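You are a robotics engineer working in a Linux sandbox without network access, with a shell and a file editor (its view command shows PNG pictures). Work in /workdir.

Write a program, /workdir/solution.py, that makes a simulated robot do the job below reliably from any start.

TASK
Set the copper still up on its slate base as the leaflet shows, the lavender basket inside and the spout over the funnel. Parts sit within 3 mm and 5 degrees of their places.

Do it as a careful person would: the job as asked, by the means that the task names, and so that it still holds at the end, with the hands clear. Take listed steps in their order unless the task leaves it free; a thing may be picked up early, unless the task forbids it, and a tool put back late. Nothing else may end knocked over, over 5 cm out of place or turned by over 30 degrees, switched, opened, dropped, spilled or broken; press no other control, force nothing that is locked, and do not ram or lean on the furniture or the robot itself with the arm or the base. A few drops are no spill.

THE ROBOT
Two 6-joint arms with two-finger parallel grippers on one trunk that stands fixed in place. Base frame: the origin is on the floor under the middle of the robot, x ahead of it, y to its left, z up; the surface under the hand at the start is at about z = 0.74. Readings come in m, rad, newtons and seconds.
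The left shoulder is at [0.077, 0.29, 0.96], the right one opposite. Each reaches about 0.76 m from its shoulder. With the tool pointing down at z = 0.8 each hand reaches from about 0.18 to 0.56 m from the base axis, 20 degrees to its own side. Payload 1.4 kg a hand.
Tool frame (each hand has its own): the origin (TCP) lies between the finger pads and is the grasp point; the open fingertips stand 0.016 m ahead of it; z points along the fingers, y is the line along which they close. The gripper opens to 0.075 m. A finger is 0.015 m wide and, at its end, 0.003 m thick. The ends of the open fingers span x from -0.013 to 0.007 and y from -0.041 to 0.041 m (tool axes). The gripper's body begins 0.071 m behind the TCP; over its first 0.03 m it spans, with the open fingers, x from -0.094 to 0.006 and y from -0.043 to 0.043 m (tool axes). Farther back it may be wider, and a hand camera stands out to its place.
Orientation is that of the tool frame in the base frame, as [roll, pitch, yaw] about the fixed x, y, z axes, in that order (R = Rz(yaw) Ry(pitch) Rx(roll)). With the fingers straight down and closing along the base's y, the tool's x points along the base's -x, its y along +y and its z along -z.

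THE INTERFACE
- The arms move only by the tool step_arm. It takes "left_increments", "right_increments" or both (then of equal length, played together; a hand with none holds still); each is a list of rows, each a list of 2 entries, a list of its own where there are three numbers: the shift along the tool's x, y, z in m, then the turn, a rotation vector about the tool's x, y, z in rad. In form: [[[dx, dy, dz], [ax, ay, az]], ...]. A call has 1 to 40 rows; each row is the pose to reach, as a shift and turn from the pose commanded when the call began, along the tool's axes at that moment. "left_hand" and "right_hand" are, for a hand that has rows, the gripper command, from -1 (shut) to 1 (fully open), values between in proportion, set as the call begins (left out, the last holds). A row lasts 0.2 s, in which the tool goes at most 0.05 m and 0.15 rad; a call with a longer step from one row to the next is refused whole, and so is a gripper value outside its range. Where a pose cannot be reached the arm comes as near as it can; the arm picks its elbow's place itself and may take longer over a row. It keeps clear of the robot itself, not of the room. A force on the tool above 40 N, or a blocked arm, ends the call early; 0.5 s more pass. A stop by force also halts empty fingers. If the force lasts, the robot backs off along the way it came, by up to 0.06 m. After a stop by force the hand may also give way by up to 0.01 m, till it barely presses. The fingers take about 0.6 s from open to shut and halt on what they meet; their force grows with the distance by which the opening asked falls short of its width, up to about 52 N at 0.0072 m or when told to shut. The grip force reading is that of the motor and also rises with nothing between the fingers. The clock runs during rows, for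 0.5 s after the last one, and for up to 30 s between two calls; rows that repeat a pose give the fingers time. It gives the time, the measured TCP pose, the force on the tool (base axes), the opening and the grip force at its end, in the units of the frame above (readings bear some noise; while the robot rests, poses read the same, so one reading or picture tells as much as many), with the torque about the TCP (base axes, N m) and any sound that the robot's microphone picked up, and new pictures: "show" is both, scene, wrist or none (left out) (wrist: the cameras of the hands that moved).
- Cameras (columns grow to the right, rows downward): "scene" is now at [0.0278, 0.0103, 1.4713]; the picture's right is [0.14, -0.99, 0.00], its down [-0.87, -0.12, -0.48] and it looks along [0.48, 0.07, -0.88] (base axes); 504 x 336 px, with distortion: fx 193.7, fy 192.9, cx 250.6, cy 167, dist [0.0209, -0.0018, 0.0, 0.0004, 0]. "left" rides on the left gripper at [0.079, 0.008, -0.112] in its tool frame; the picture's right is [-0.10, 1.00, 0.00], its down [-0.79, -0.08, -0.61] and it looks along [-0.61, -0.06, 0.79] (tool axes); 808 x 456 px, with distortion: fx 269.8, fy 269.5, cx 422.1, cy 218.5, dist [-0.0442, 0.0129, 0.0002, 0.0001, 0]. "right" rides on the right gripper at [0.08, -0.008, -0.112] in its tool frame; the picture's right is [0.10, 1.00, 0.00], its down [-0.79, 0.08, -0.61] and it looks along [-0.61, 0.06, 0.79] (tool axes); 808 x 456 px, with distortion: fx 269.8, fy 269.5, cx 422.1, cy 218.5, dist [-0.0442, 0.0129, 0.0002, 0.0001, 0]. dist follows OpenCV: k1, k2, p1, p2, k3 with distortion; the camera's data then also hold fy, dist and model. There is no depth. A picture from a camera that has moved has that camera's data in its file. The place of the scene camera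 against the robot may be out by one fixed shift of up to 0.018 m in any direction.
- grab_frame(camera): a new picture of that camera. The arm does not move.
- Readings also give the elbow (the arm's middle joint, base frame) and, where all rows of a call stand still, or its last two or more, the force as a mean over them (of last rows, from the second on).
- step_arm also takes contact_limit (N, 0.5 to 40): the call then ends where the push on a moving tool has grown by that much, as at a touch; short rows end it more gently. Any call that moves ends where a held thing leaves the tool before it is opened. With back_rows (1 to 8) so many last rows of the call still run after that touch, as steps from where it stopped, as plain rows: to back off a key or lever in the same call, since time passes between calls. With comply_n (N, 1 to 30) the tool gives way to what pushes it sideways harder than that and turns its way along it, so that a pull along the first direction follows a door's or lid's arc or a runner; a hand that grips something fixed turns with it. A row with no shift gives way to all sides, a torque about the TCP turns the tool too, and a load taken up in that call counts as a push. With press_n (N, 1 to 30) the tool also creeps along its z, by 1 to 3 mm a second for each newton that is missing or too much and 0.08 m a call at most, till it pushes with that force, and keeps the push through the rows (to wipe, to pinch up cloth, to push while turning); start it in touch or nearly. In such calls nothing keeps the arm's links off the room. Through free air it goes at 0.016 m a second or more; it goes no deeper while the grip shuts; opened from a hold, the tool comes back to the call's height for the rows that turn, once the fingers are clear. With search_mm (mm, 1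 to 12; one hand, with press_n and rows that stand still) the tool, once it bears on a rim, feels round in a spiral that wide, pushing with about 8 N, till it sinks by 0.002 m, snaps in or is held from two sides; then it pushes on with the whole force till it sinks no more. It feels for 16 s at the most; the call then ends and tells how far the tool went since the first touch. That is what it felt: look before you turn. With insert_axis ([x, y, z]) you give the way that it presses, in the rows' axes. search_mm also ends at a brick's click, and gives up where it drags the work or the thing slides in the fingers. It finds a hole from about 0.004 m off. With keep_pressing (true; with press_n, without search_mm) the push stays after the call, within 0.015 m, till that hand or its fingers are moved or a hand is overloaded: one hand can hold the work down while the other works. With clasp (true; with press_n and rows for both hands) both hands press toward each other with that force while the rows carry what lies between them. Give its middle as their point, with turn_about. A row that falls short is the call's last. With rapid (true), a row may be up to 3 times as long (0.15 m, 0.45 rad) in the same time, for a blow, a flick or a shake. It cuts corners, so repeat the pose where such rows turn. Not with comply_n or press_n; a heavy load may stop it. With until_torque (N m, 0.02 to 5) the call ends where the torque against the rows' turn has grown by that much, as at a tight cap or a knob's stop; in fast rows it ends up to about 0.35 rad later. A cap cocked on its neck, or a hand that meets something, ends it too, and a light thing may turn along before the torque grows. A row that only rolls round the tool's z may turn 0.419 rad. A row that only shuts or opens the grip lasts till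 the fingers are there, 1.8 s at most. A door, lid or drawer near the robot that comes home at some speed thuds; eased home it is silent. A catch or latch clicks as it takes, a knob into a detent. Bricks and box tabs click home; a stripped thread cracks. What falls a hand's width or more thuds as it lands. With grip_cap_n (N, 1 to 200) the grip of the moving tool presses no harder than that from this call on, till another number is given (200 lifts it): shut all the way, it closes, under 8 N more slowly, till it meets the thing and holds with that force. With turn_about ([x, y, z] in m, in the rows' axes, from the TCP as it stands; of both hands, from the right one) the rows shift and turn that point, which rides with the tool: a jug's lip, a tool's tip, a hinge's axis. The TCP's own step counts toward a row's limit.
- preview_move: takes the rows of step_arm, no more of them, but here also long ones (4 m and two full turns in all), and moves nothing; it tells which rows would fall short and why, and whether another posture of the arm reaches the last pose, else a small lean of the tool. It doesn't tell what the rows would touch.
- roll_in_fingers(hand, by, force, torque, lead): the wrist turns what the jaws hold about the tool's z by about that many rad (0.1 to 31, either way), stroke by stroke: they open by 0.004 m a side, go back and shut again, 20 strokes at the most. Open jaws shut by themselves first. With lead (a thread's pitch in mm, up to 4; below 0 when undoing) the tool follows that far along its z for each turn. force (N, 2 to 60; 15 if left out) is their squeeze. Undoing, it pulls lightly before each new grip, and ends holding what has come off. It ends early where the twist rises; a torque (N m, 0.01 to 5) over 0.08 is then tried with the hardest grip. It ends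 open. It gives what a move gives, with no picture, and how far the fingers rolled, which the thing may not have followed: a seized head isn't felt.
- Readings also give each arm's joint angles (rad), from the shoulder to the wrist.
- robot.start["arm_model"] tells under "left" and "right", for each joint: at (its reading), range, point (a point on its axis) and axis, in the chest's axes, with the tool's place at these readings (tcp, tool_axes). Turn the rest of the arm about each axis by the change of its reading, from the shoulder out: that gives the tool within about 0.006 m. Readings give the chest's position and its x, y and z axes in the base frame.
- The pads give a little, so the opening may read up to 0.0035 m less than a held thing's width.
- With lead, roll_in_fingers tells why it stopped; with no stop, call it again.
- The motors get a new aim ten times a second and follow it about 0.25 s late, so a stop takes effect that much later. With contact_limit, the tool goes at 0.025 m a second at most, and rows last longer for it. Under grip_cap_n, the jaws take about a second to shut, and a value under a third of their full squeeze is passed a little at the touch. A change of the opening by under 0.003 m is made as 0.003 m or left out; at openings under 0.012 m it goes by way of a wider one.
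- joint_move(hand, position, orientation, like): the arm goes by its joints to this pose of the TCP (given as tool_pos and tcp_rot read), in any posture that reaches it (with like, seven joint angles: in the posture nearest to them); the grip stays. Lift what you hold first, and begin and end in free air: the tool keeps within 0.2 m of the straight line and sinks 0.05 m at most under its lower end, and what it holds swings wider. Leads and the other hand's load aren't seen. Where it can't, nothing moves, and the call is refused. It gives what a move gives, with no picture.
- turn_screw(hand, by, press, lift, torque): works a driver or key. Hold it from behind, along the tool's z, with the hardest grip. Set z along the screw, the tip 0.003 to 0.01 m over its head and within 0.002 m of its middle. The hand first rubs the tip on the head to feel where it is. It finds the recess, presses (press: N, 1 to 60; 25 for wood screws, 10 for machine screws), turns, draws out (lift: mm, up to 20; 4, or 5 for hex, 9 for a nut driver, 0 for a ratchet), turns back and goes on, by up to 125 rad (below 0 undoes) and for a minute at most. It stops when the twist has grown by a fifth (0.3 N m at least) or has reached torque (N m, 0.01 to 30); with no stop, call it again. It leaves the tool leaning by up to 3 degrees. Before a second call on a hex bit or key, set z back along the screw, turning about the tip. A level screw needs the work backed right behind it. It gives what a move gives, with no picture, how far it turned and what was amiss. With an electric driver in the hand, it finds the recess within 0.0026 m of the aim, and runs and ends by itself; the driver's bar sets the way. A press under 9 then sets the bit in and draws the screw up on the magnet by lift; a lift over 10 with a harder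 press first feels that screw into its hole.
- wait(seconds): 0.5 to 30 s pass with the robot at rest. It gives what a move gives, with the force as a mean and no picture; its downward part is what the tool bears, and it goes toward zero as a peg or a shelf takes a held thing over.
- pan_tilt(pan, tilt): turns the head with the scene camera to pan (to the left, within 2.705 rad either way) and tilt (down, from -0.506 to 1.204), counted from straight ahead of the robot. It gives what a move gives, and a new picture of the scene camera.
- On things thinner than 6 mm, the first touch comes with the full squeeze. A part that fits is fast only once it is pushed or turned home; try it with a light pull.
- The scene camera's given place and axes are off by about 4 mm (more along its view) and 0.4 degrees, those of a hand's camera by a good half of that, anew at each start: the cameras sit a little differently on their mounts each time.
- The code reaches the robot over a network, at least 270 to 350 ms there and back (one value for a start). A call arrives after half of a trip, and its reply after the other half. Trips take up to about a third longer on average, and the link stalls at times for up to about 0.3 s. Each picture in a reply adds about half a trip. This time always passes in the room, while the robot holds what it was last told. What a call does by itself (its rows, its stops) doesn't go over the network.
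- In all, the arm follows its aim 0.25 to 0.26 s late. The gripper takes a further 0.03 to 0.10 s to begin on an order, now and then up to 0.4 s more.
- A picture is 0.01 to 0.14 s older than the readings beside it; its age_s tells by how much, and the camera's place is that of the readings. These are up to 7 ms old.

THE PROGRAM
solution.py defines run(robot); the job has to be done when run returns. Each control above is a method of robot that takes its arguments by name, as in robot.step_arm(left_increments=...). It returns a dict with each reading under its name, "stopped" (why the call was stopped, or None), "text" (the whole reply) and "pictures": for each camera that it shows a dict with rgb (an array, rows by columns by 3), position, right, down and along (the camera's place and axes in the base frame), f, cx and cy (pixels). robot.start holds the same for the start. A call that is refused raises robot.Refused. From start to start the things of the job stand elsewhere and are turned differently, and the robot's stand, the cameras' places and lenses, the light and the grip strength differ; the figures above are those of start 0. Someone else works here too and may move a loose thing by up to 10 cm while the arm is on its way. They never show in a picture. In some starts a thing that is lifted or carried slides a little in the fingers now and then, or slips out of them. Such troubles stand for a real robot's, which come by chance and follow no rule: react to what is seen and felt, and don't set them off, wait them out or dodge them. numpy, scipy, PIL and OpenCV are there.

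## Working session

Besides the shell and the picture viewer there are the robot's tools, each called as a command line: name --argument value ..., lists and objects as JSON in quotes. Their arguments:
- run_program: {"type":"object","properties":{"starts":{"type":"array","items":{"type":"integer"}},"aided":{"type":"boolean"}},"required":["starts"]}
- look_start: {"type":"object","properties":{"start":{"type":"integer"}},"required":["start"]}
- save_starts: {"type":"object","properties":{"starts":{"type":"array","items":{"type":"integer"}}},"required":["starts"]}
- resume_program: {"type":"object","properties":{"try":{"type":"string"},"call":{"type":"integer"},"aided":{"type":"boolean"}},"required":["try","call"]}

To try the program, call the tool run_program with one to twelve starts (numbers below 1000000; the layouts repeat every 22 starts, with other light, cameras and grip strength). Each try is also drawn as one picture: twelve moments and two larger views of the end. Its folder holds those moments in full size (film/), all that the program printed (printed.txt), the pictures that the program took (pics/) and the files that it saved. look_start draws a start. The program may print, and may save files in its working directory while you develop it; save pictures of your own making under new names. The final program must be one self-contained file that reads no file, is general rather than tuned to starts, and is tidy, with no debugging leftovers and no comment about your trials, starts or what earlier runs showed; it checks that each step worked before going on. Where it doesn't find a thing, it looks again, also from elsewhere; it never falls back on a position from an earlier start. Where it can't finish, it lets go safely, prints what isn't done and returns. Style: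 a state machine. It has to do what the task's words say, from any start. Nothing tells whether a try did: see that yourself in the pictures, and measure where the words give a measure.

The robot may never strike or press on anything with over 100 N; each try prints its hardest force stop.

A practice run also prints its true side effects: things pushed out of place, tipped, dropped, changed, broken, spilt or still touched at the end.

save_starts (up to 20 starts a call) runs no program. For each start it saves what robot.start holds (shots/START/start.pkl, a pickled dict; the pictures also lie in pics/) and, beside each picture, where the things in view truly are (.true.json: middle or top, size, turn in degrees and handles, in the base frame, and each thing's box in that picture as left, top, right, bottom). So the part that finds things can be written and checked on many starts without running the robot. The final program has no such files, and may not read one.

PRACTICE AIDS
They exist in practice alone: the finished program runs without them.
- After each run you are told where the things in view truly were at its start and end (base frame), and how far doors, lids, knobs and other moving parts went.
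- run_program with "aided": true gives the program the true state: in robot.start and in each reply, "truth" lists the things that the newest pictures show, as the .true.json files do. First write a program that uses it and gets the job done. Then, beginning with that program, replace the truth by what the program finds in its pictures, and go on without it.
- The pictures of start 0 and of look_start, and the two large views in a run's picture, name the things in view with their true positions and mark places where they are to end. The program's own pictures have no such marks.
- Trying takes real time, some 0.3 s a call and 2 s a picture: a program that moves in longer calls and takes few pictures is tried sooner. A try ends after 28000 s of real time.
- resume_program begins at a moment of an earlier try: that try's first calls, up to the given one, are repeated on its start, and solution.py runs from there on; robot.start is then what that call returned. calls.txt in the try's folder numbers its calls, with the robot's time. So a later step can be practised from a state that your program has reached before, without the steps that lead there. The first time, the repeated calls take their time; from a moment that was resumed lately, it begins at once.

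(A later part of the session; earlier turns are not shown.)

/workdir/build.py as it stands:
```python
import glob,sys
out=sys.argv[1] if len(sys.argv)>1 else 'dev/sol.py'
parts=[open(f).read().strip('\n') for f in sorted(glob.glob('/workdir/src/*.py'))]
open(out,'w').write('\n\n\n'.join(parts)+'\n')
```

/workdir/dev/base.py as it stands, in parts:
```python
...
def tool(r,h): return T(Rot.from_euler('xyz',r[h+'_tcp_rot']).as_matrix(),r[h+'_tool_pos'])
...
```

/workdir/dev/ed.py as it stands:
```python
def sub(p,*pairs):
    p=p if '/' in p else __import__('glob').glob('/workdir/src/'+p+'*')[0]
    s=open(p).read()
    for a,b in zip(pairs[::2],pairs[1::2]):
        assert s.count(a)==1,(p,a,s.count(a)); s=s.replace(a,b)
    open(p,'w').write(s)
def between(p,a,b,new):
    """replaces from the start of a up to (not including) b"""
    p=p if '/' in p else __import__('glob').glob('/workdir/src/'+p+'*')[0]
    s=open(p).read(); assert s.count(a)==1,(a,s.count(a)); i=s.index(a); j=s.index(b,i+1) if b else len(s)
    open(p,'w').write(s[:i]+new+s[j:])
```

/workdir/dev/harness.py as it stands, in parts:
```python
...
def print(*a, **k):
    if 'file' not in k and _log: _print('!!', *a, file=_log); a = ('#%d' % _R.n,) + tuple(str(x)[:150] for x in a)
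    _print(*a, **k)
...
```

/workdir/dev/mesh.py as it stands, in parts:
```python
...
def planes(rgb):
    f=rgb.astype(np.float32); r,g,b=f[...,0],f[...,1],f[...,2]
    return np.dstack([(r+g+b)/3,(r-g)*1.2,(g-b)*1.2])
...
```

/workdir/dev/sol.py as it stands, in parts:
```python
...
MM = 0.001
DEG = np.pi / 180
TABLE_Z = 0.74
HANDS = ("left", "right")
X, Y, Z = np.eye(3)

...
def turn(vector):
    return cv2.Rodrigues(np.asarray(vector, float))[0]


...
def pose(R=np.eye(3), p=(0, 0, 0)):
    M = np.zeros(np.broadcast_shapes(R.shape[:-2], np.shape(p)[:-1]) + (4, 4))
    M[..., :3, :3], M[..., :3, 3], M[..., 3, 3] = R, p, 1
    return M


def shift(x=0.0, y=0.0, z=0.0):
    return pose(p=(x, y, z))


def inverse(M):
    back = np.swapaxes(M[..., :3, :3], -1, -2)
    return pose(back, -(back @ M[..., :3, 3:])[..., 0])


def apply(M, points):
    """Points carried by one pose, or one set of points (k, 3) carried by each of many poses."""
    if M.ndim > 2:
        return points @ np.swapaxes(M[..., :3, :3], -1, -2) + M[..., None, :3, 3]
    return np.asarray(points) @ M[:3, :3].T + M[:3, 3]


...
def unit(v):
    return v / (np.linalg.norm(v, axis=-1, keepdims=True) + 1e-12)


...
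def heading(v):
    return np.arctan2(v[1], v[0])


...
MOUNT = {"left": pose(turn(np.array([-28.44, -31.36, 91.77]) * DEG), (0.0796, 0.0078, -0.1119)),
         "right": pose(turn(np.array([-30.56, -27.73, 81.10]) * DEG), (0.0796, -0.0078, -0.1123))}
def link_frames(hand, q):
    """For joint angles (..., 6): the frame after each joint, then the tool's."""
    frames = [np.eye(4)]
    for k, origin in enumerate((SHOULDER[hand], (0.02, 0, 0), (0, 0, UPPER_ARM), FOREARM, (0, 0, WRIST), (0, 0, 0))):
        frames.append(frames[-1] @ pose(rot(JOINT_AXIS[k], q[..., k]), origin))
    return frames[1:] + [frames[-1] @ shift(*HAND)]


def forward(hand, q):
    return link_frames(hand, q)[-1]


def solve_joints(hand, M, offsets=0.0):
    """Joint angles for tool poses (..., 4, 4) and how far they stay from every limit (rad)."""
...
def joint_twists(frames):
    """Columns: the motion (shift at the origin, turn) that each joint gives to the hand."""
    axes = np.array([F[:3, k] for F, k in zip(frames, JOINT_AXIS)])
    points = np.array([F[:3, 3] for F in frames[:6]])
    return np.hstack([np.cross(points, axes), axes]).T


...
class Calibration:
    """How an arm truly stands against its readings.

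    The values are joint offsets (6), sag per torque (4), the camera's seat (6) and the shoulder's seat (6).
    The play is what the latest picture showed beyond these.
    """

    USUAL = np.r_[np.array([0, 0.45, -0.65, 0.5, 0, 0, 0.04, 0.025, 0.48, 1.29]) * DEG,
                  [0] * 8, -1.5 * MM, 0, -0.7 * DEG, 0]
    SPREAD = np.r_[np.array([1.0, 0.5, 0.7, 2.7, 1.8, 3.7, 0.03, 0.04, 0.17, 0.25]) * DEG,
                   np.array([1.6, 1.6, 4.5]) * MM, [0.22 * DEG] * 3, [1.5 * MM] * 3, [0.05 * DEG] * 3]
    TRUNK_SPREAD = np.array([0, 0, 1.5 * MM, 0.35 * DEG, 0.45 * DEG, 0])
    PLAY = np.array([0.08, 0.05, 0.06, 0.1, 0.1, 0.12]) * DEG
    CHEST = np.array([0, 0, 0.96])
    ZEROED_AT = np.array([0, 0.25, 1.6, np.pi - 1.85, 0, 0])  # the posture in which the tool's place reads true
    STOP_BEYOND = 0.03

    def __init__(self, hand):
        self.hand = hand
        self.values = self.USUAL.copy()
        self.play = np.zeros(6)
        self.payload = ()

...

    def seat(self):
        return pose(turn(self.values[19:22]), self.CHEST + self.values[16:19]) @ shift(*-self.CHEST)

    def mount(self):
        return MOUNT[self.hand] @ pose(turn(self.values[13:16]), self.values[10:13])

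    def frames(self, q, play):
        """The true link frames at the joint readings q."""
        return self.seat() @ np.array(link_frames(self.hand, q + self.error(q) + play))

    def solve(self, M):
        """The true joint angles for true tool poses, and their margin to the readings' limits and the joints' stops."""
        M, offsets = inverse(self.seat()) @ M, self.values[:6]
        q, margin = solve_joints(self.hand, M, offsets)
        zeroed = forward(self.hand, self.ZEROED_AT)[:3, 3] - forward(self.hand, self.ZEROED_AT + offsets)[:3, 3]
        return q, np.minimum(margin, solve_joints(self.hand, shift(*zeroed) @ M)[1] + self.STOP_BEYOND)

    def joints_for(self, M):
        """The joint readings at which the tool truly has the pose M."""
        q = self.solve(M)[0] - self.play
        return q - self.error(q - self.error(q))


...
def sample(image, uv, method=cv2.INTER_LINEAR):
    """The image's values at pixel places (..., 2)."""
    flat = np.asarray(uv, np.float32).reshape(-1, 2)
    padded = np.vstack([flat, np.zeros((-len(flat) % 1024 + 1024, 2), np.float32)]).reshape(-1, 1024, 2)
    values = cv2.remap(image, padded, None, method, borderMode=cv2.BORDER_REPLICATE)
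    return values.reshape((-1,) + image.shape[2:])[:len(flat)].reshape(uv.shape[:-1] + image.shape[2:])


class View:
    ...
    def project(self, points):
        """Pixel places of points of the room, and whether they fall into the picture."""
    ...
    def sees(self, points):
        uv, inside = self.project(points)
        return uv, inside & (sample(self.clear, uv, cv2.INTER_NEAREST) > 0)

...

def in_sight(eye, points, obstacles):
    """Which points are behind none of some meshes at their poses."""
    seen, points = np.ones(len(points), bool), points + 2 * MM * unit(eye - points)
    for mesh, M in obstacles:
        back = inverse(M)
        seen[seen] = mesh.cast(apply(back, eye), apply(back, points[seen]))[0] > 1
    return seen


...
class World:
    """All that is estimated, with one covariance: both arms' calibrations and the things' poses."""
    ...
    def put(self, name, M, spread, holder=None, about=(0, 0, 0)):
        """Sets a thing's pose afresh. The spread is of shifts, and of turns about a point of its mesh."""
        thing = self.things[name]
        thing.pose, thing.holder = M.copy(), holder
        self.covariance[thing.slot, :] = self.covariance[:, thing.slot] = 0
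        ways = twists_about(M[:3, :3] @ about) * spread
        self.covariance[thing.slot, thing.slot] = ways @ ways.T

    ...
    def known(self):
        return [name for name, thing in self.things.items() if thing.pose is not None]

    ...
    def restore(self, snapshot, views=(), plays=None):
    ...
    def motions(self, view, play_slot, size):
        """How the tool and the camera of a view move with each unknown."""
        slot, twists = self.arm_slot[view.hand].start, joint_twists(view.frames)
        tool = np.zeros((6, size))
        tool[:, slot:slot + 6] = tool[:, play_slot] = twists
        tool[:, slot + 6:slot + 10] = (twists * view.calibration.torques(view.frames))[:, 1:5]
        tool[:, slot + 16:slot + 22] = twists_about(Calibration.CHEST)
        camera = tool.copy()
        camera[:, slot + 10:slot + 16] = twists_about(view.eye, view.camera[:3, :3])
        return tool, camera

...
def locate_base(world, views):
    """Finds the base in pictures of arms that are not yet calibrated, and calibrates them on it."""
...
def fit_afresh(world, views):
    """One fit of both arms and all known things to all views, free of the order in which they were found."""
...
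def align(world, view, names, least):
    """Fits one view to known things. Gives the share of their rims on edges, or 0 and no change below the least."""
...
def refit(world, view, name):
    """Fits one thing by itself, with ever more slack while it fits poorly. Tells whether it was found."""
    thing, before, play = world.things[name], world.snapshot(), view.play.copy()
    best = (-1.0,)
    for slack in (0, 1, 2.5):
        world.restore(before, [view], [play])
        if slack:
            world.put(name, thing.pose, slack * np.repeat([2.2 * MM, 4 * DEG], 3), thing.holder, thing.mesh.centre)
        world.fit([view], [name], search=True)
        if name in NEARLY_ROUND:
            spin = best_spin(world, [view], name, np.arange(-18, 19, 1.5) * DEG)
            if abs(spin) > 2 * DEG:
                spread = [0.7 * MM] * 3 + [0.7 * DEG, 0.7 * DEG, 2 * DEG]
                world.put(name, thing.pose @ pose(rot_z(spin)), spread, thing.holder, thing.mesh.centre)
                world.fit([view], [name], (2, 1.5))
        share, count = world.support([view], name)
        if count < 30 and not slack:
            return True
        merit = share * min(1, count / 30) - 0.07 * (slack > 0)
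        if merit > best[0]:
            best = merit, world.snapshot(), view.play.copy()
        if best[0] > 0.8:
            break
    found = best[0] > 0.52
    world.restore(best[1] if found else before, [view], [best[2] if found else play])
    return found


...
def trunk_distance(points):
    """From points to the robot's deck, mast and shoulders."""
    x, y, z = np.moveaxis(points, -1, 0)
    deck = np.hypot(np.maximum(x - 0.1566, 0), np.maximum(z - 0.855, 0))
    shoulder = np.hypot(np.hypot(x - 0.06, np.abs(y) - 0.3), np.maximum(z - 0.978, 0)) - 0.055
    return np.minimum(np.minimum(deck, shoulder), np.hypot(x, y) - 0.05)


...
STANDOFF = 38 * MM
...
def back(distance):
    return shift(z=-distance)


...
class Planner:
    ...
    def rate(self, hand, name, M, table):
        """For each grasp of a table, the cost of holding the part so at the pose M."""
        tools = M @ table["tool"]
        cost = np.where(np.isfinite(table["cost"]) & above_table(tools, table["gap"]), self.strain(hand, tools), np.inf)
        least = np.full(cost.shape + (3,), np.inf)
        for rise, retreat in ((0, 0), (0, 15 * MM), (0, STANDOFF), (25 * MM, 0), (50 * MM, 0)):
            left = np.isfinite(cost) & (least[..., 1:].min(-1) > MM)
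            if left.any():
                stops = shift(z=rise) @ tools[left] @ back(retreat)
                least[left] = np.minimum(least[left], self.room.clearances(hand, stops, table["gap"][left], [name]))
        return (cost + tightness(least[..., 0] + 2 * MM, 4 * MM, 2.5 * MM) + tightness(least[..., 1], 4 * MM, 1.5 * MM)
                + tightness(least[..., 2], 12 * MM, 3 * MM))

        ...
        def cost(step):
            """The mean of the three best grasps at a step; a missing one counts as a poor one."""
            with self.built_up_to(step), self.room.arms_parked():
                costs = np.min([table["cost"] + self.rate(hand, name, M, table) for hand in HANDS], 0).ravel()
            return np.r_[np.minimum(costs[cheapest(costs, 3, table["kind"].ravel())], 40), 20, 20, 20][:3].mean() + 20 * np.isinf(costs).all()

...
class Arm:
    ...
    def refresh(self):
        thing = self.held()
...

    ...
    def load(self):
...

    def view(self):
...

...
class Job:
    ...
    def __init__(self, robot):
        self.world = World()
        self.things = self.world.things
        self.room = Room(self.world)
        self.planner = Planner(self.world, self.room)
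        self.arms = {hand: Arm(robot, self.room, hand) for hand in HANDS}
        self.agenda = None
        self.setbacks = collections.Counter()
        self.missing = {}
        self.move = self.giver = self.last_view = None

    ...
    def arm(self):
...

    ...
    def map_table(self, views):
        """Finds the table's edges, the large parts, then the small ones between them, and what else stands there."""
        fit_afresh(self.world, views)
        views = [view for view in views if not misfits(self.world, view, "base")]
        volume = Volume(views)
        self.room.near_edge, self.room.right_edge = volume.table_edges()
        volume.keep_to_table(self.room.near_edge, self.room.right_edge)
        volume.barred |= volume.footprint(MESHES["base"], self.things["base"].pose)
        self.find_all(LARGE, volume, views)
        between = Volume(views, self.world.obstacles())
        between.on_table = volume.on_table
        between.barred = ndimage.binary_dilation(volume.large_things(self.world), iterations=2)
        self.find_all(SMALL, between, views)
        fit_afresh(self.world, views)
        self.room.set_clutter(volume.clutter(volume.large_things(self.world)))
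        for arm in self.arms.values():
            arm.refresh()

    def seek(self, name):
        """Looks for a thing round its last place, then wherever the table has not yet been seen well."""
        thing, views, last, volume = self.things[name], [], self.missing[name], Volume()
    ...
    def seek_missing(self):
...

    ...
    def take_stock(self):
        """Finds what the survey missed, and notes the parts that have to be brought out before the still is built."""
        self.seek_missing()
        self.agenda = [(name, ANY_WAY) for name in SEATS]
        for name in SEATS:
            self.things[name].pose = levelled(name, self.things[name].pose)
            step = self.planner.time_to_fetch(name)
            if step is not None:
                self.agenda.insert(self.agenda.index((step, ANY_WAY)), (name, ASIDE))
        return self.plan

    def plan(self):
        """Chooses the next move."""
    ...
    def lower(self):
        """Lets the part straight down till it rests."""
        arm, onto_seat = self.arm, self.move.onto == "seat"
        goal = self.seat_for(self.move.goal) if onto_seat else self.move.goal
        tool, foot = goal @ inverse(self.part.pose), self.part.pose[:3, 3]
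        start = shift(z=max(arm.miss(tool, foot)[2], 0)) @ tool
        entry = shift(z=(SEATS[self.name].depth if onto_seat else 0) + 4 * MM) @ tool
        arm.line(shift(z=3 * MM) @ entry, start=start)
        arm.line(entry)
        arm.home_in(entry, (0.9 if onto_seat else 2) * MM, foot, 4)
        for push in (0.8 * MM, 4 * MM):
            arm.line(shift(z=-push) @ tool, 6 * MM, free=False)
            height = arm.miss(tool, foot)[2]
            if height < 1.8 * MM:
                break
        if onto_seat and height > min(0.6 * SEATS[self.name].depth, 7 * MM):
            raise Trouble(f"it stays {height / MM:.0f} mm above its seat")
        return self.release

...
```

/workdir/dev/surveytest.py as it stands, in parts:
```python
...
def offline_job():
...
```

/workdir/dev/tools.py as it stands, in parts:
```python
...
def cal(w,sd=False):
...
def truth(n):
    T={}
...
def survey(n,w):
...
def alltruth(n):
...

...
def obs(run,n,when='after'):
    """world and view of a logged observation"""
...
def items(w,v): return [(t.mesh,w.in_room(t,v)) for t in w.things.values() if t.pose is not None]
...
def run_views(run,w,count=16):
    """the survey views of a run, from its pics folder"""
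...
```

View /workdir/tmp/a.png

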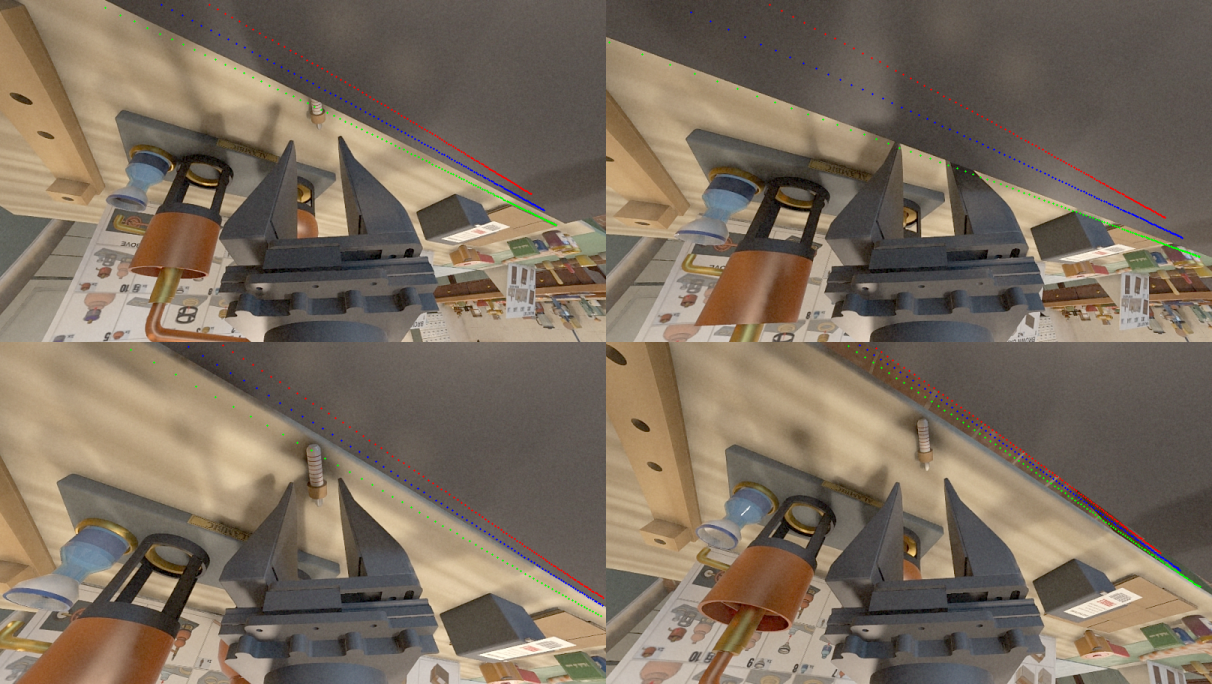

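```bash
cd /workdir && cat > tmp/c1.py <<'E'
from tools import *
for r in sorted(glob.glob('runs/013*/end.pkl')):
    s=pickle.load(open(r,'rb')); w=World(); w.restore(s['world']); print(r[9:-8],end=' ')
    for h,a in w.arms.items():
        W=forward(h,a.ZEROED_AT)[:3,3]-forward(h,a.ZEROED_AT+a.values[:6])[:3,3]
        print(h[0],(a.values[:6]/DEG).round(1),'W',(W*1e3).round(),'seat',(a.values[16:19]*1e3).round(),end=' ')
    print('edge %.3f'%s['edges'][0])
E
./py tmp/c1.py
```

```text
start1 l [-2.  -0.1 -0.3 -2.9  0.1  0.7] W [-14.  10.   0.] seat [-2.  3.  1.] r [-3.4  0.3 -0.3  3.7 -3.1 -0.6] W [14.  8. -3.] seat [ 4. -2. -6.] edge 0.216
start11 l [-0.3  0.6 -0.3  4.   1.1  0.8] W [15.  4. -2.] seat [-0.  0. -5.] r [-0.4  0.4 -0.3  5.5  0.5 -2.5] W [21.  5. -4.] seat [ 1. -2. -9.] edge 0.192
start13 l [ 0.6  0.4 -0.4  1.6  1.8 -0.8] W [ 5.  3. -1.] seat [-0.  0. -3.] r [-0.   0.5 -0.9  1.5  0.1 -4.3] W [ 2.  4. -2.] seat [-1. -0. -3.] edge 0.256
start17 l [ 0.6  0.3  0.3  2.9 -0.4 -1.3] W [14. -3.  0.] seat [-0.  2. -4.] r [-0.3  0.6 -0.6  3.  -2.3 -0.8] W [ 9. -5. -2.] seat [ 1. -1. -6.] edge 0.200
start2 l [ 0.8  0.4 -0.1 -0.6 -2.   0.4] W [ -3. -10.   2.] seat [ 1. -3. -1.] r [ 1.7  0.4 -0.5 -3.9  1.4 -2.3] W [-19.  -3.   2.] seat [-0.  3.  1.] edge 0.268
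start21 l [-1.   0.2 -0.1 -1.4  2.2  1.2] W [-6. 11.  1.] seat [-0.  3. -1.] r [-1.6  0.9 -0.7  3.8  0.3  4.8] W [12.  5. -2.] seat [-1. -3. -4.] edge 0.312
start3 l [ 0.2  0.5  0.1 -1.1  0.9 -5.1] W [-4.  5.  3.] seat [0. 2. 0.] r [ 0.   0.2 -0.1 -1.3  0.5 -0.6] W [-6.  2.  2.] seat [-0. -2. -1.] edge 0.168
start6 l [ 0.6  0.7  0.1 -2.7 -0.1 -2.7] W [-11.  -1.   5.] seat [2. 3. 0.] r [ 1.1  0.6 -0.2 -4.1  1.   1.9] W [-18.  -4.   5.] seat [ 0. -3.  0.] edge 0.272
```

```bash
cd /workdir && cat > tmp/c2.py <<'E'
from tools import *
for r in sorted(glob.glob('runs/013*/')):
    fs=sorted(glob.glob(r+'obs*.pkl')); out={}
    for f in fs:
        o=pickle.load(open(f,'rb'))
        if 'base' in o['truth'] and o['after'][2]['base'][0] is not None:
            b=o['truth']['base']; M=o['after'][2]['base'][0]; out[o['hand']]=(np.array(b['centre'][:2])-M[:2,3])*1e3,b['yaw']-heading(M[:3,0])/DEG,o
    w=World(); w.restore(list(out.values())[-1][2]['after']); print(r[9:],[(h,v[0].round(),round(v[1],1)) for h,v in out.items()],end=' ')
    for h,a in w.arms.items():
        W=forward(h,a.ZEROED_AT)[:3,3]-forward(h,a.ZEROED_AT+a.values[:6])[:3,3]
        print(h[0],'W',(W*1e3).round(),end=' ')
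    print()
E
./py tmp/c2.py; ls tmp/*.py -t | head -30 | tr '\n' ' '
```

```text
start1/ [('left', array([-2., 10.]), np.float64(1.9)), ('right', array([-3., 10.]), np.float64(1.9))] l W [-14.  10.   0.] r W [14.  8. -3.] 
start11/ [('left', array([16.,  5.]), np.float64(0.3)), ('right', array([16.,  4.]), np.float64(0.3))] l W [15.  4. -2.] r W [21.  5. -4.] 
start13/ [('left', array([4., 2.]), np.float64(-0.1)), ('right', array([4., 3.]), np.float64(-0.2))] l W [ 5.  3. -1.] r W [ 2.  4. -2.] 
start17/ [('left', array([11., -6.]), np.float64(-0.4)), ('right', array([11., -6.]), np.float64(-0.3))] l W [14. -3.  0.] r W [ 9. -5. -2.] 
start2/ [('left', array([-9., -9.]), np.float64(-1.7))] l W [ -3. -10.   2.] r W [-19.  -3.   2.] 
start21/ [('left', array([ 2., 12.]), np.float64(1.4)), ('right', array([ 2., 11.]), np.float64(1.4))] l W [-6. 11.  1.] r W [12.  5. -2.] 
start3/ [('left', array([-5.,  3.]), np.float64(0.4))] l W [-4.  5.  3.] r W [-6.  2.  2.] 
start6/ [('right', array([-17.,  -2.]), np.float64(-0.7)), ('left', array([-17.,  -2.]), np.float64(-0.6))] l W [-11.  -1.   5.] r W [-18.  -4.   5.] 
tmp/c2.py tmp/c1.py tmp/v2.py tmp/v1.py tmp/e2.py tmp/s2.py tmp/s1.py tmp/e1.py tmp/r1.py tmp/b9.py tmp/b8.py tmp/b7.py tmp/b6.py tmp/b2.py tmp/b3.py tmp/b5.py tmp/b4.py tmp/b1.py tmp/t2.py tmp/e.py tmp/t.py tmp/t1.py tmp/showL.py tmp/exp1.py tmp/lag2.py tmp/lag1.py tmp/plan5.py tmp/plan4.py tmp/plan1.py tmp/plat2.py 
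```

```bash
cd /workdir && cat > tmp/c3.py <<'E'
from tools import *
for r in ('013_start6','013_start11','013_start17','013_start2','013_start1','013_start21'):
    V=[]
    for f in sorted(glob.glob(f'runs/{r}/obs*.pkl')):
        o=pickle.load(open(f,'rb')); c=Calibration(o['hand']); e=(forward(o['hand'],o['q'])@MOUNT[o['hand']])[:3,3]
        if e[0]<.2: V.append(obs(r,int(f[-8:-4]))[1])
    s=pickle.load(open(sorted(glob.glob(f'runs/{r}/state*plan.pkl'))[0],'rb')); w=World(); w.restore(s['world'])
    V+=[v for v in run_views(r,w) if v.eye[0]<.21]
    xs,zs=np.arange(.12,.19,.001),np.arange(.83,.9,.001); S=np.zeros((len(xs),len(zs))); ys=np.linspace(-.4,.4,160); n=0
    for v in V:
        P=np.stack(np.meshgrid(xs,zs,ys,indexing='ij'),-1)[...,[0,2,1]]; P=apply(v.calibration.seat(),P.reshape(-1,3)).reshape(P.shape)
        uv,ok=v.sees(P); uv2,_=v.project(P+(.002,0,0)); uv1,_=v.project(P-(.002,0,0))
        g=np.log(v.planes[...,0]+10); d=(sample(g,uv2)-sample(g,uv1))*ok
        S+=np.clip(d,-.5,.5).sum(-1)/np.maximum(ok.sum(-1),30); n+=ok.any()
    i,j=np.unravel_index(S.argmax(),S.shape); print(r,n,'%.3f %.3f'%(xs[i],zs[j]),'%.1f'%S.max(), 'eyes',np.array([v.eye[[0,2]] for v in V]).round(2).tolist()[:8],flush=True)
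E
./py tmp/c3.py
```

```text
013_start6 7 0.183 0.900 0.8 eyes [[0.14, 1.03], [0.13, 0.99], [0.14, 0.98], [0.17, 0.88], [0.17, 1.11], [0.2, 1.08], [0.2, 1.07]]
013_start11 6 0.185 0.830 0.9 eyes [[0.19, 1.03], [0.16, 1.11], [0.19, 1.08], [0.19, 1.12], [0.19, 1.06], [0.18, 1.09]]
013_start17 14 0.150 0.858 3.1 eyes [[0.1, 0.95], [0.11, 0.9], [0.14, 0.97], [0.1, 0.95], [0.1, 0.91], [0.1, 0.98], [0.14, 0.98], [0.14, 0.91]]
013_start2 4 0.175 0.862 0.4 eyes [[0.17, 1.12], [0.2, 1.08], [0.21, 1.11], [0.19, 1.08]]
013_start1 42 0.181 0.841 2.4 eyes [[0.2, 0.87], [0.18, 0.98], [0.05, 0.88], [0.11, 0.97], [0.09, 1.06], [0.19, 0.91], [0.1, 0.88], [0.13, 0.89]]
013_start21 4 0.159 0.896 0.2 eyes [[0.18, 1.11], [0.2, 1.08], [0.19, 1.12], [0.2, 1.06], [0.19, 1.09]]
```

```bash
cd /workdir && cat > tmp/c4.py <<'E'
from tools import *
np.set_printoptions(precision=3)
for r in sorted(glob.glob('runs/01[23]*/calls.pkl'))+glob.glob('runs/011*/calls.pkl'):
    try: s=pickle.load(open(r.replace('calls','end'),'rb')); w=World(); w.restore(s['world']); w.arms['left'].seat()
    except Exception as e: continue
    W={h:forward(h,a.ZEROED_AT)[:3,3]-forward(h,a.ZEROED_AT+a.values[:6])[:3,3] for h,a in w.arms.items()}; Wm=(W['left']+W['right'])/2
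    rows=[]
    for c in pickle.load(open(r,'rb')):
        h=c['h']; a=w.arms[h]; M=inverse(a.seat())@a.frames(c['q'],0)[-1]
        q3=[solve_joints(h,shift(*d)@M)[0][3] for d in (np.zeros(3),W[h],Wm)]
        if max(q3)>1.53: rows.append((c['n'],h[0],np.array(q3),round((c['cmd'][-1][3]-c['q'][3])*1e3),round(c['q'][2],2)))
    rows.sort(key=lambda x:-x[2][0])
    for x in rows[:4]: print(r[5:-10],*x)
E
./py tmp/c4.py
```

```text
012_start0 105 r [1.524 1.534 1.537] 0 1.75
012_start0 2 r [1.522 1.534 1.536] 0 1.74
012_start0 20 r [1.521 1.533 1.535] 0 1.74
012_start0 193 r [1.521 1.53  1.533] 0 1.75
013_start1 107 r [1.475 1.664 1.558] 15 0.64
013_start1 16 r [1.46  1.67  1.482] 10 0.69
013_start1 19 r [1.436 1.54  1.426] 10 0.72
013_start1 289 r [1.393 1.578 1.45 ] 5 0.75
013_start11 241 l [1.548 1.563 1.564] 3 1.04
013_start11 123 l [1.548 1.557 1.556] -6 1.36
013_start11 6 l [1.537 1.552 1.552] 9 1.19
013_start11 136 l [1.531 1.543 1.543] 3 1.23
013_start17 6 l [1.527 1.559 1.551] 0 1.18
013_start17 62 l [1.524 1.559 1.55 ] 0 1.15
013_start17 79 l [1.52  1.554 1.544] 7 1.17
013_start17 75 l [1.505 1.537 1.527] 12 1.2
013_start21 19 r [1.455 1.575 1.48 ] -6 0.69
013_start21 112 r [1.454 1.602 1.486] 2 0.56
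013_start21 111 r [1.454 1.617 1.482] 41 0.59
013_start21 16 r [1.443 1.569 1.495] 30 0.71
011_start9 20 r [1.556 1.548 1.559] -1 1.74
011_start9 2 r [1.552 1.544 1.555] 3 1.74
011_start9 301 r [1.536 1.528 1.539] 1 1.74
011_start9 332 r [1.531 1.524 1.535] 5 1.75
```

```bash
cd /workdir && cat > tmp/c5.py <<'E'
from tools import *
Calibration.SPREAD[16:19]=.02
for r in ('013_start1','013_start21'):
    s=pickle.load(open(sorted(glob.glob(f'runs/{r}/state*plan.pkl'))[0],'rb')); w=World(); w.restore(s['world'])
    V=run_views(r,w)
    for v in V: align(w,v,w.known(),.5)
    for k in range(2): fit_afresh(w,V)
    print(r); cal(w); print('   sd',np.sqrt(np.diag(w.covariance))[16:19]*1e3, np.array([v.play for v in V]).std(0)/DEG)
E
./py tmp/c5.py; ./lg 013_start21 108 116; ls runs/018_start11 runs/019_start11 | grep -v "^obs\|^state" | tr '\n' ' '
```

```text
013_start1
l [ 0.44  0.19 -0.54 -3.52 -0.02  0.41] [0.04 0.02 0.48 1.38] [ 0.16 -0.67 -4.32] [0.06 0.04 0.31] [-15.93   1.58   2.37] [-0.13 -0.48  0.  ]
r [-0.85  0.37 -1.06  3.85 -3.04 -0.72] [0.05 0.05 0.6  1.26] [-0.09  0.81  2.12] [-0.28  0.05 -0.34] [15.9  -1.78 -6.6 ] [-0.22 -0.62 -0.  ]
   sd [14.16 13.71  0.99] [0.1  0.03 0.04 0.08 0.1  0.07]
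013_start21
l [ 0.23  0.29 -0.39 -1.24  2.14  1.1 ] [0.04 0.02 0.46 1.32] [-0.19  1.09  1.31] [ 0.15 -0.34  0.22] [-6.28  2.47 -0.27] [ 0.05 -0.7   0.  ]
r [-0.4   0.6  -0.71  3.55  0.47  4.96] [0.04 0.04 0.63 1.2 ] [ 2.67  2.43 -3.16] [-0.28 -0.17 -0.08] [ 6.29 -2.58 -4.47] [-0.09 -0.75 -0.  ]
   sd [14.15 13.71  0.89] [0.1  0.03 0.03 0.07 0.06 0.06]

 #108 l rows 1 [ 0 -1 1 -2 1 0] F [-1 0 0] gap 40.9
 #109 l rows 11 [ 2 -4 -8 9 6 6] F [1 0 0] gap 40.9 miss [ 0.4 0.7 -0.6] 0.3deg
 OBS #109 dome 0.94/124 d0.4 [] 0.4s
CHECK dome #109 t=296 
 SITS [ 0.4 -0.3 0.3] tilt 0.2 yaw 75.1
PLAN flask #109 t=296 
APPROACH flask #109 t=296 right seat cost 1.1 lean 0/0
 #110 l rows 17 [ 3 -1 -3 3 -4 -4] F [-1 -1 0] gap 40.9 miss [travel] 0.8
 #111 r rows 15 [ 3 -3 -14 41 1 7] F [ 0 -1 -2] gap 62.1 miss [travel] 7.2
!! RESYNC #111 7.2
 #112 r rows 1 [ 2 2 30 2 1 5] F [-4 0 -2] gap 62.1
 OBS #112 flask 0.92/84 d0.5 [] 0.3s
 #113 r rows 7 [ 0 21 -4 -31 -3 0] F [4 0 0] gap 62.1 miss [-6.5 0.9 6.4] 1.1deg
 OBS #113 flask 0.95/102 d0.3 [] 0.3s
GRASP flask #113 t=310 
 #114 r rows 6 [ 0 36 -30 -19 0 -3] F [1 0 1] gap 62.1 miss [-6. 1.4 4.8] 0.7deg
 #115 r rows 2 [ -1 36 -33 -18 0 -5] F [-5 0 0] gap 62.1 miss [-1.9 0.8 3. ] 0.1deg
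 #116 r rows 2 [ -2 35 -31 -19 1 -5] F [0 1 0] gap 62.1 miss [-1.2 0.6 2.8] 0.1deg

runs/018_start11: calls.txt film film.png log.txt pics printed.txt solution.py  runs/019_start11: calls.txt film film.png log.txt pics printed.txt solution.py 
```

```bash
cd /workdir && cat > tmp/e3.py <<'E'
from ed import *
between('10','    def seat(self):','    def mount(self):','''    def trunk(self):
        return pose(turn(self.values[19:22]), self.CHEST + self.values[16:19]) @ shift(*-self.CHEST)

    def seat(self):
        """Where the arm of the readings stands: on the trunk, and shifted so that its offsets cancel in one posture."""
        read, true = forward(self.hand, self.ZEROED_AT + np.outer((0, 1), self.values[:6]))[:, :3, 3]
        return self.trunk() @ shift(*read - true)

    def seat_twists(self):
        """Columns: how each joint offset shifts the seat."""
        frames = link_frames(self.hand, self.ZEROED_AT)
        twists = joint_twists(frames)
        return np.vstack([np.cross(frames[-1][:3, 3], twists[3:].T).T - twists[:3], np.zeros((3, 6))])

''')
between('10','''        M, offsets = inverse(self.seat())''','''
    def joints_for''','''        q, margin = solve_joints(self.hand, inverse(self.seat()) @ M, self.values[:6])
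        return q, np.minimum(margin, solve_joints(self.hand, inverse(self.trunk()) @ M)[1] + self.STOP_BEYOND)
''')
sub('10','  # the posture in which the tool\'s place reads true','',"and the shoulder's seat (6)","and the trunk's (6)")
sub('40','''        tool[:, slot:slot + 6] = tool[:, play_slot] = twists
''','''        tool[:, slot:slot + 6], tool[:, play_slot] = twists + view.calibration.seat_twists(), twists
''')
E
./py tmp/e3.py; python build.py; cat > tmp/c6.py <<'E'
from surveytest import *
Calibration.SPREAD[16:19]=.005
for key in sys.argv[1:]:
    j=offline_job(); w=j.world
    if key.isdigit(): n=int(key); V=survey(n,w); T=alltruth(n)
    else: n=int(key.split('start')[1]); V=run_views(key,w); T=truth(n)
    locate_base(w,V); j.map_table(V); fit_afresh(w,V)
    b=T['base']; M=w.things['base'].pose
    pickle.dump(({h:a.values for h,a in w.arms.items()},np.r_[(np.array(b['centre'][:2])-M[:2,3])*1e3,b['yaw']-heading(M[:3,0])/DEG],np.array([v.play for v in V]),list(j.missing)),open(f'tmp/cal_{key}.pkl','wb'))
E
(./py tmp/c6.py 013_start1 013_start21 013_start11 013_start2 0 4 8 15 & ./py tmp/c6.py 013_start6 013_start17 013_start13 013_start3 19 31 012_start0 012_start1; wait) 2>&1 | tail -5; cat > tmp/c7.py <<'E'
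from tools import *
k=np.r_[[1/DEG]*10,[1000]*3,[1/DEG]*3,[1000]*3,[1/DEG]*3]; A=[];P=[]
for f in sorted(glob.glob('tmp/cal_*.pkl')):
    v,e,p,m=pickle.load(open(f,'rb')); A.append([v['left']*k,v['right']*k]); P.append(p); print(f[8:-4],e.round(1),(v['left']*k)[16:19].round(1),(v['right']*k)[16:19].round(1),m)
A=np.array(A); print('mean',A.mean((0,1))); print('sd',A.std((0,1))); print('diff mean',(A[:,0]-A[:,1]).mean(0)); print('diff sd/1.41',(A[:,0]-A[:,1]).std(0)/1.41); print(np.vstack(P).std(0)/DEG)
E
./py tmp/c7.py
```

```text
0 [ 0.3 -0.8  0.8] [ 0.9  1.4 -1.4] [-0.9 -1.4 -0.8] []
012_start0 [ 0.3 -1.2  0.9] [ 0.8  1.3 -1.2] [-0.8 -1.3 -1.1] []
012_start1 [ 0.2  1.3 -0.5] [-1.3  1.   1.4] [ 1.3 -1.  -1.3] []
013_start1 [ 0.2  1.3 -0.5] [-1.3  1.   1.3] [ 1.3 -1.  -1.2] []
013_start11 [ 1.5  1.3 -0.1] [-0.5  0.1 -1.4] [ 0.5 -0.1 -5.4] []
013_start13 [ 0.6 -0.3  0.1] [ 0.1  0.6 -1.7] [-0.1 -0.6 -0.5] []
013_start17 [ 0.3  0.2 -0.1] [-1.   0.3 -2.5] [ 1.  -0.3 -2.6] []
013_start2 [ 0.9  0.1 -0.3] [-0.2  1.  -2.8] [ 0.2 -1.  -0.9] []
013_start21 [0.8 0.4 0. ] [ 1.2  0.2 -1. ] [-1.2 -0.2 -1.8] []
013_start3 [1.2 0.2 0.4] [ 0.6  0.5 -2.6] [-0.6 -0.5 -1.5] []
013_start6 [0.2 0.2 0.1] [ 0.5  1.6 -3.8] [-0.5 -1.6 -3.5] []
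15 [ 0.4  0.5 -0.2] [-0.3  1.1 -1.6] [ 0.3 -1.1 -1.5] []
19 [ 0.2  0.5 -0.4] [ 0.6  0.  -1.3] [-0.6 -0.   0.2] []
31 [ 0.4  0.8 -0. ] [-0.2  0.8 -3.4] [ 0.2 -0.8 -2.4] []
4 [ 0.4  0.6 -0.4] [ 0.2  0.5 -4.5] [-0.2 -0.5 -3.4] []
8 [0.4 1.1 0.1] [-0.2  0.2 -2.5] [ 0.2 -0.2 -1.5] []
mean [-0.    0.5  -0.58  0.36  0.12  0.11  0.04  0.03  0.5   1.36  0.17  0.03  0.15  0.02 -0.02  0.04  0.   -0.   -1.82  0.01 -0.81  0.  ]
sd [0.35 0.26 0.27 2.66 1.35 2.66 0.02 0.01 0.07 0.06 1.3  1.2  3.55 0.2  0.17 0.25 0.73 0.87 1.44 0.11 0.18 0.  ]
diff mean [ 0.05  0.1   0.24 -1.99  0.06 -0.96 -0.01 -0.02 -0.11  0.02  0.85 -0.41 -1.45  0.07 -0.19  0.42 -0.02  1.45  0.01  0.    0.01  0.  ]
diff sd/1.41 [0.45 0.26 0.24 2.01 1.33 2.88 0.01 0.01 0.03 0.06 1.27 1.29 3.95 0.21 0.11 0.19 1.04 0.68 1.15 0.07 0.07 0.  ]
[0.09 0.03 0.03 0.07 0.08 0.06]
```

```bash
cd /workdir && cat > tmp/e4.py <<'E'
from ed import *
between('10','    USUAL = ','    PLAY =','''    USUAL = np.r_[np.array([0, 0.5, -0.58, 0.3, 0, 0, 0.04, 0.03, 0.5, 1.36]) * DEG,
                  [0] * 8, -1.8 * MM, 0, -0.8 * DEG, 0]
    SPREAD = np.r_[np.array([0.5, 0.35, 0.4, 2.8, 1.7, 3.3, 0.02, 0.02, 0.1, 0.12]) * DEG,
                   np.array([1.6, 1.6, 4.2]) * MM, [0.22 * DEG] * 3, [1.4 * MM] * 3, [0.07 * DEG] * 3]
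    TRUNK_SPREAD = np.array([0, 0, 1.3 * MM, 0.2 * DEG, 0.27 * DEG, 0])
''')
sub('00','TABLE_Z = 0.74\n','TABLE_Z = 0.74\nDECK_FRONT, DECK_TOP = 0.1566, 0.855\n')
sub('60','np.maximum(x - 0.1566, 0), np.maximum(z - 0.855, 0)','np.maximum(x - DECK_FRONT, 0), np.maximum(z - DECK_TOP, 0)')
sub('40','''def in_sight(eye, points, obstacles):
    """Which points are behind none of some meshes at their poses."""
    seen, points = np.ones(len(points), bool), points + 2 * MM * unit(eye - points)
''','''def behind_deck(eyes, points):
    """Whether the robot's own deck hides points from eyes above it."""
    ahead, down = DECK_FRONT + 8 * MM - eyes[..., 0], eyes[..., 2] - DECK_TOP
    return (ahead > 0) & (down * (points - eyes)[..., 0] < ahead * (eyes - points)[..., 2])


def in_sight(eye, points, obstacles):
    """Which points are behind none of some meshes at their poses."""
    seen, points = ~behind_deck(eye, points), points + 2 * MM * unit(eye - points)
''')
sub('50','''    best = (-1.0,)
    for slack in (0, 1, 2.5):
        world.restore(before, [view], [play])
        if slack:
            world.put(name, thing.pose, slack * np.repeat([2.2 * MM, 4 * DEG], 3), thing.holder, thing.mesh.centre)
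''','''    best, looseness = (-1.0,), np.repeat([2.2 * MM, 4 * DEG], 3)
    if thing.holder is None and apply(thing.pose, thing.mesh.corners)[:, 2].min() < TABLE_Z + 3 * MM:
        looseness[2:5] /= 10
    for slack in (0, 1, 2.5):
        world.restore(before, [view], [play])
        if slack:
            world.put(name, thing.pose, slack * looseness, thing.holder, thing.mesh.centre)
''')
sub('65','''        least = np.full(cost.shape + (3,), np.inf)
''','''        cost += 6 * behind_deck((tools @ back(STANDOFF) @ MOUNT[hand])[..., :3, 3], tools[..., :3, 3])
        least = np.full(cost.shape + (3,), np.inf)
''')
sub('80','''        self.missing = {}
''','''        self.missing, self.lowerings = {}, 0
''','''        arm.refresh()
        return self.lift
''','''        arm.refresh()
        self.lowerings = 0
        return self.lift
''','''        arm, onto_seat = self.arm, self.move.onto == "seat"
''','''        arm, onto_seat = self.arm, self.move.onto == "seat"
        self.lowerings += 1
''','''                self.seek_missing()
                return self.carry
''','''                self.seek_missing()
                if self.lowerings >= 2:
                    self.move = self.move._replace(goal=None, onto="table")
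                return self.carry
''')
E
./py tmp/e4.py; python build.py; rm tmp/map*.pkl; (./py dev/surveytest.py 013_start1 013_start21 013_start11 013_start2 0 4 8 & ./py dev/surveytest.py 013_start6 013_start17 013_start13 013_start3 19 31 15; wait) 2>&1 | tail -20
```

```text
013_start1 True 4+21s 
013_start6 True 4+22s 
013_start21 True 4+18s 
013_start17 True 4+18s 
013_start11 True 4+19s 
013_start13 True 4+20s 
013_start2 True 4+18s 
013_start3 True 4+17s 
0 True 6+21s 
19 True 6+25s 
4 True 5+26s 
31 True 4+22s 
8 True 5+21s 
15 True 6+22s 
```

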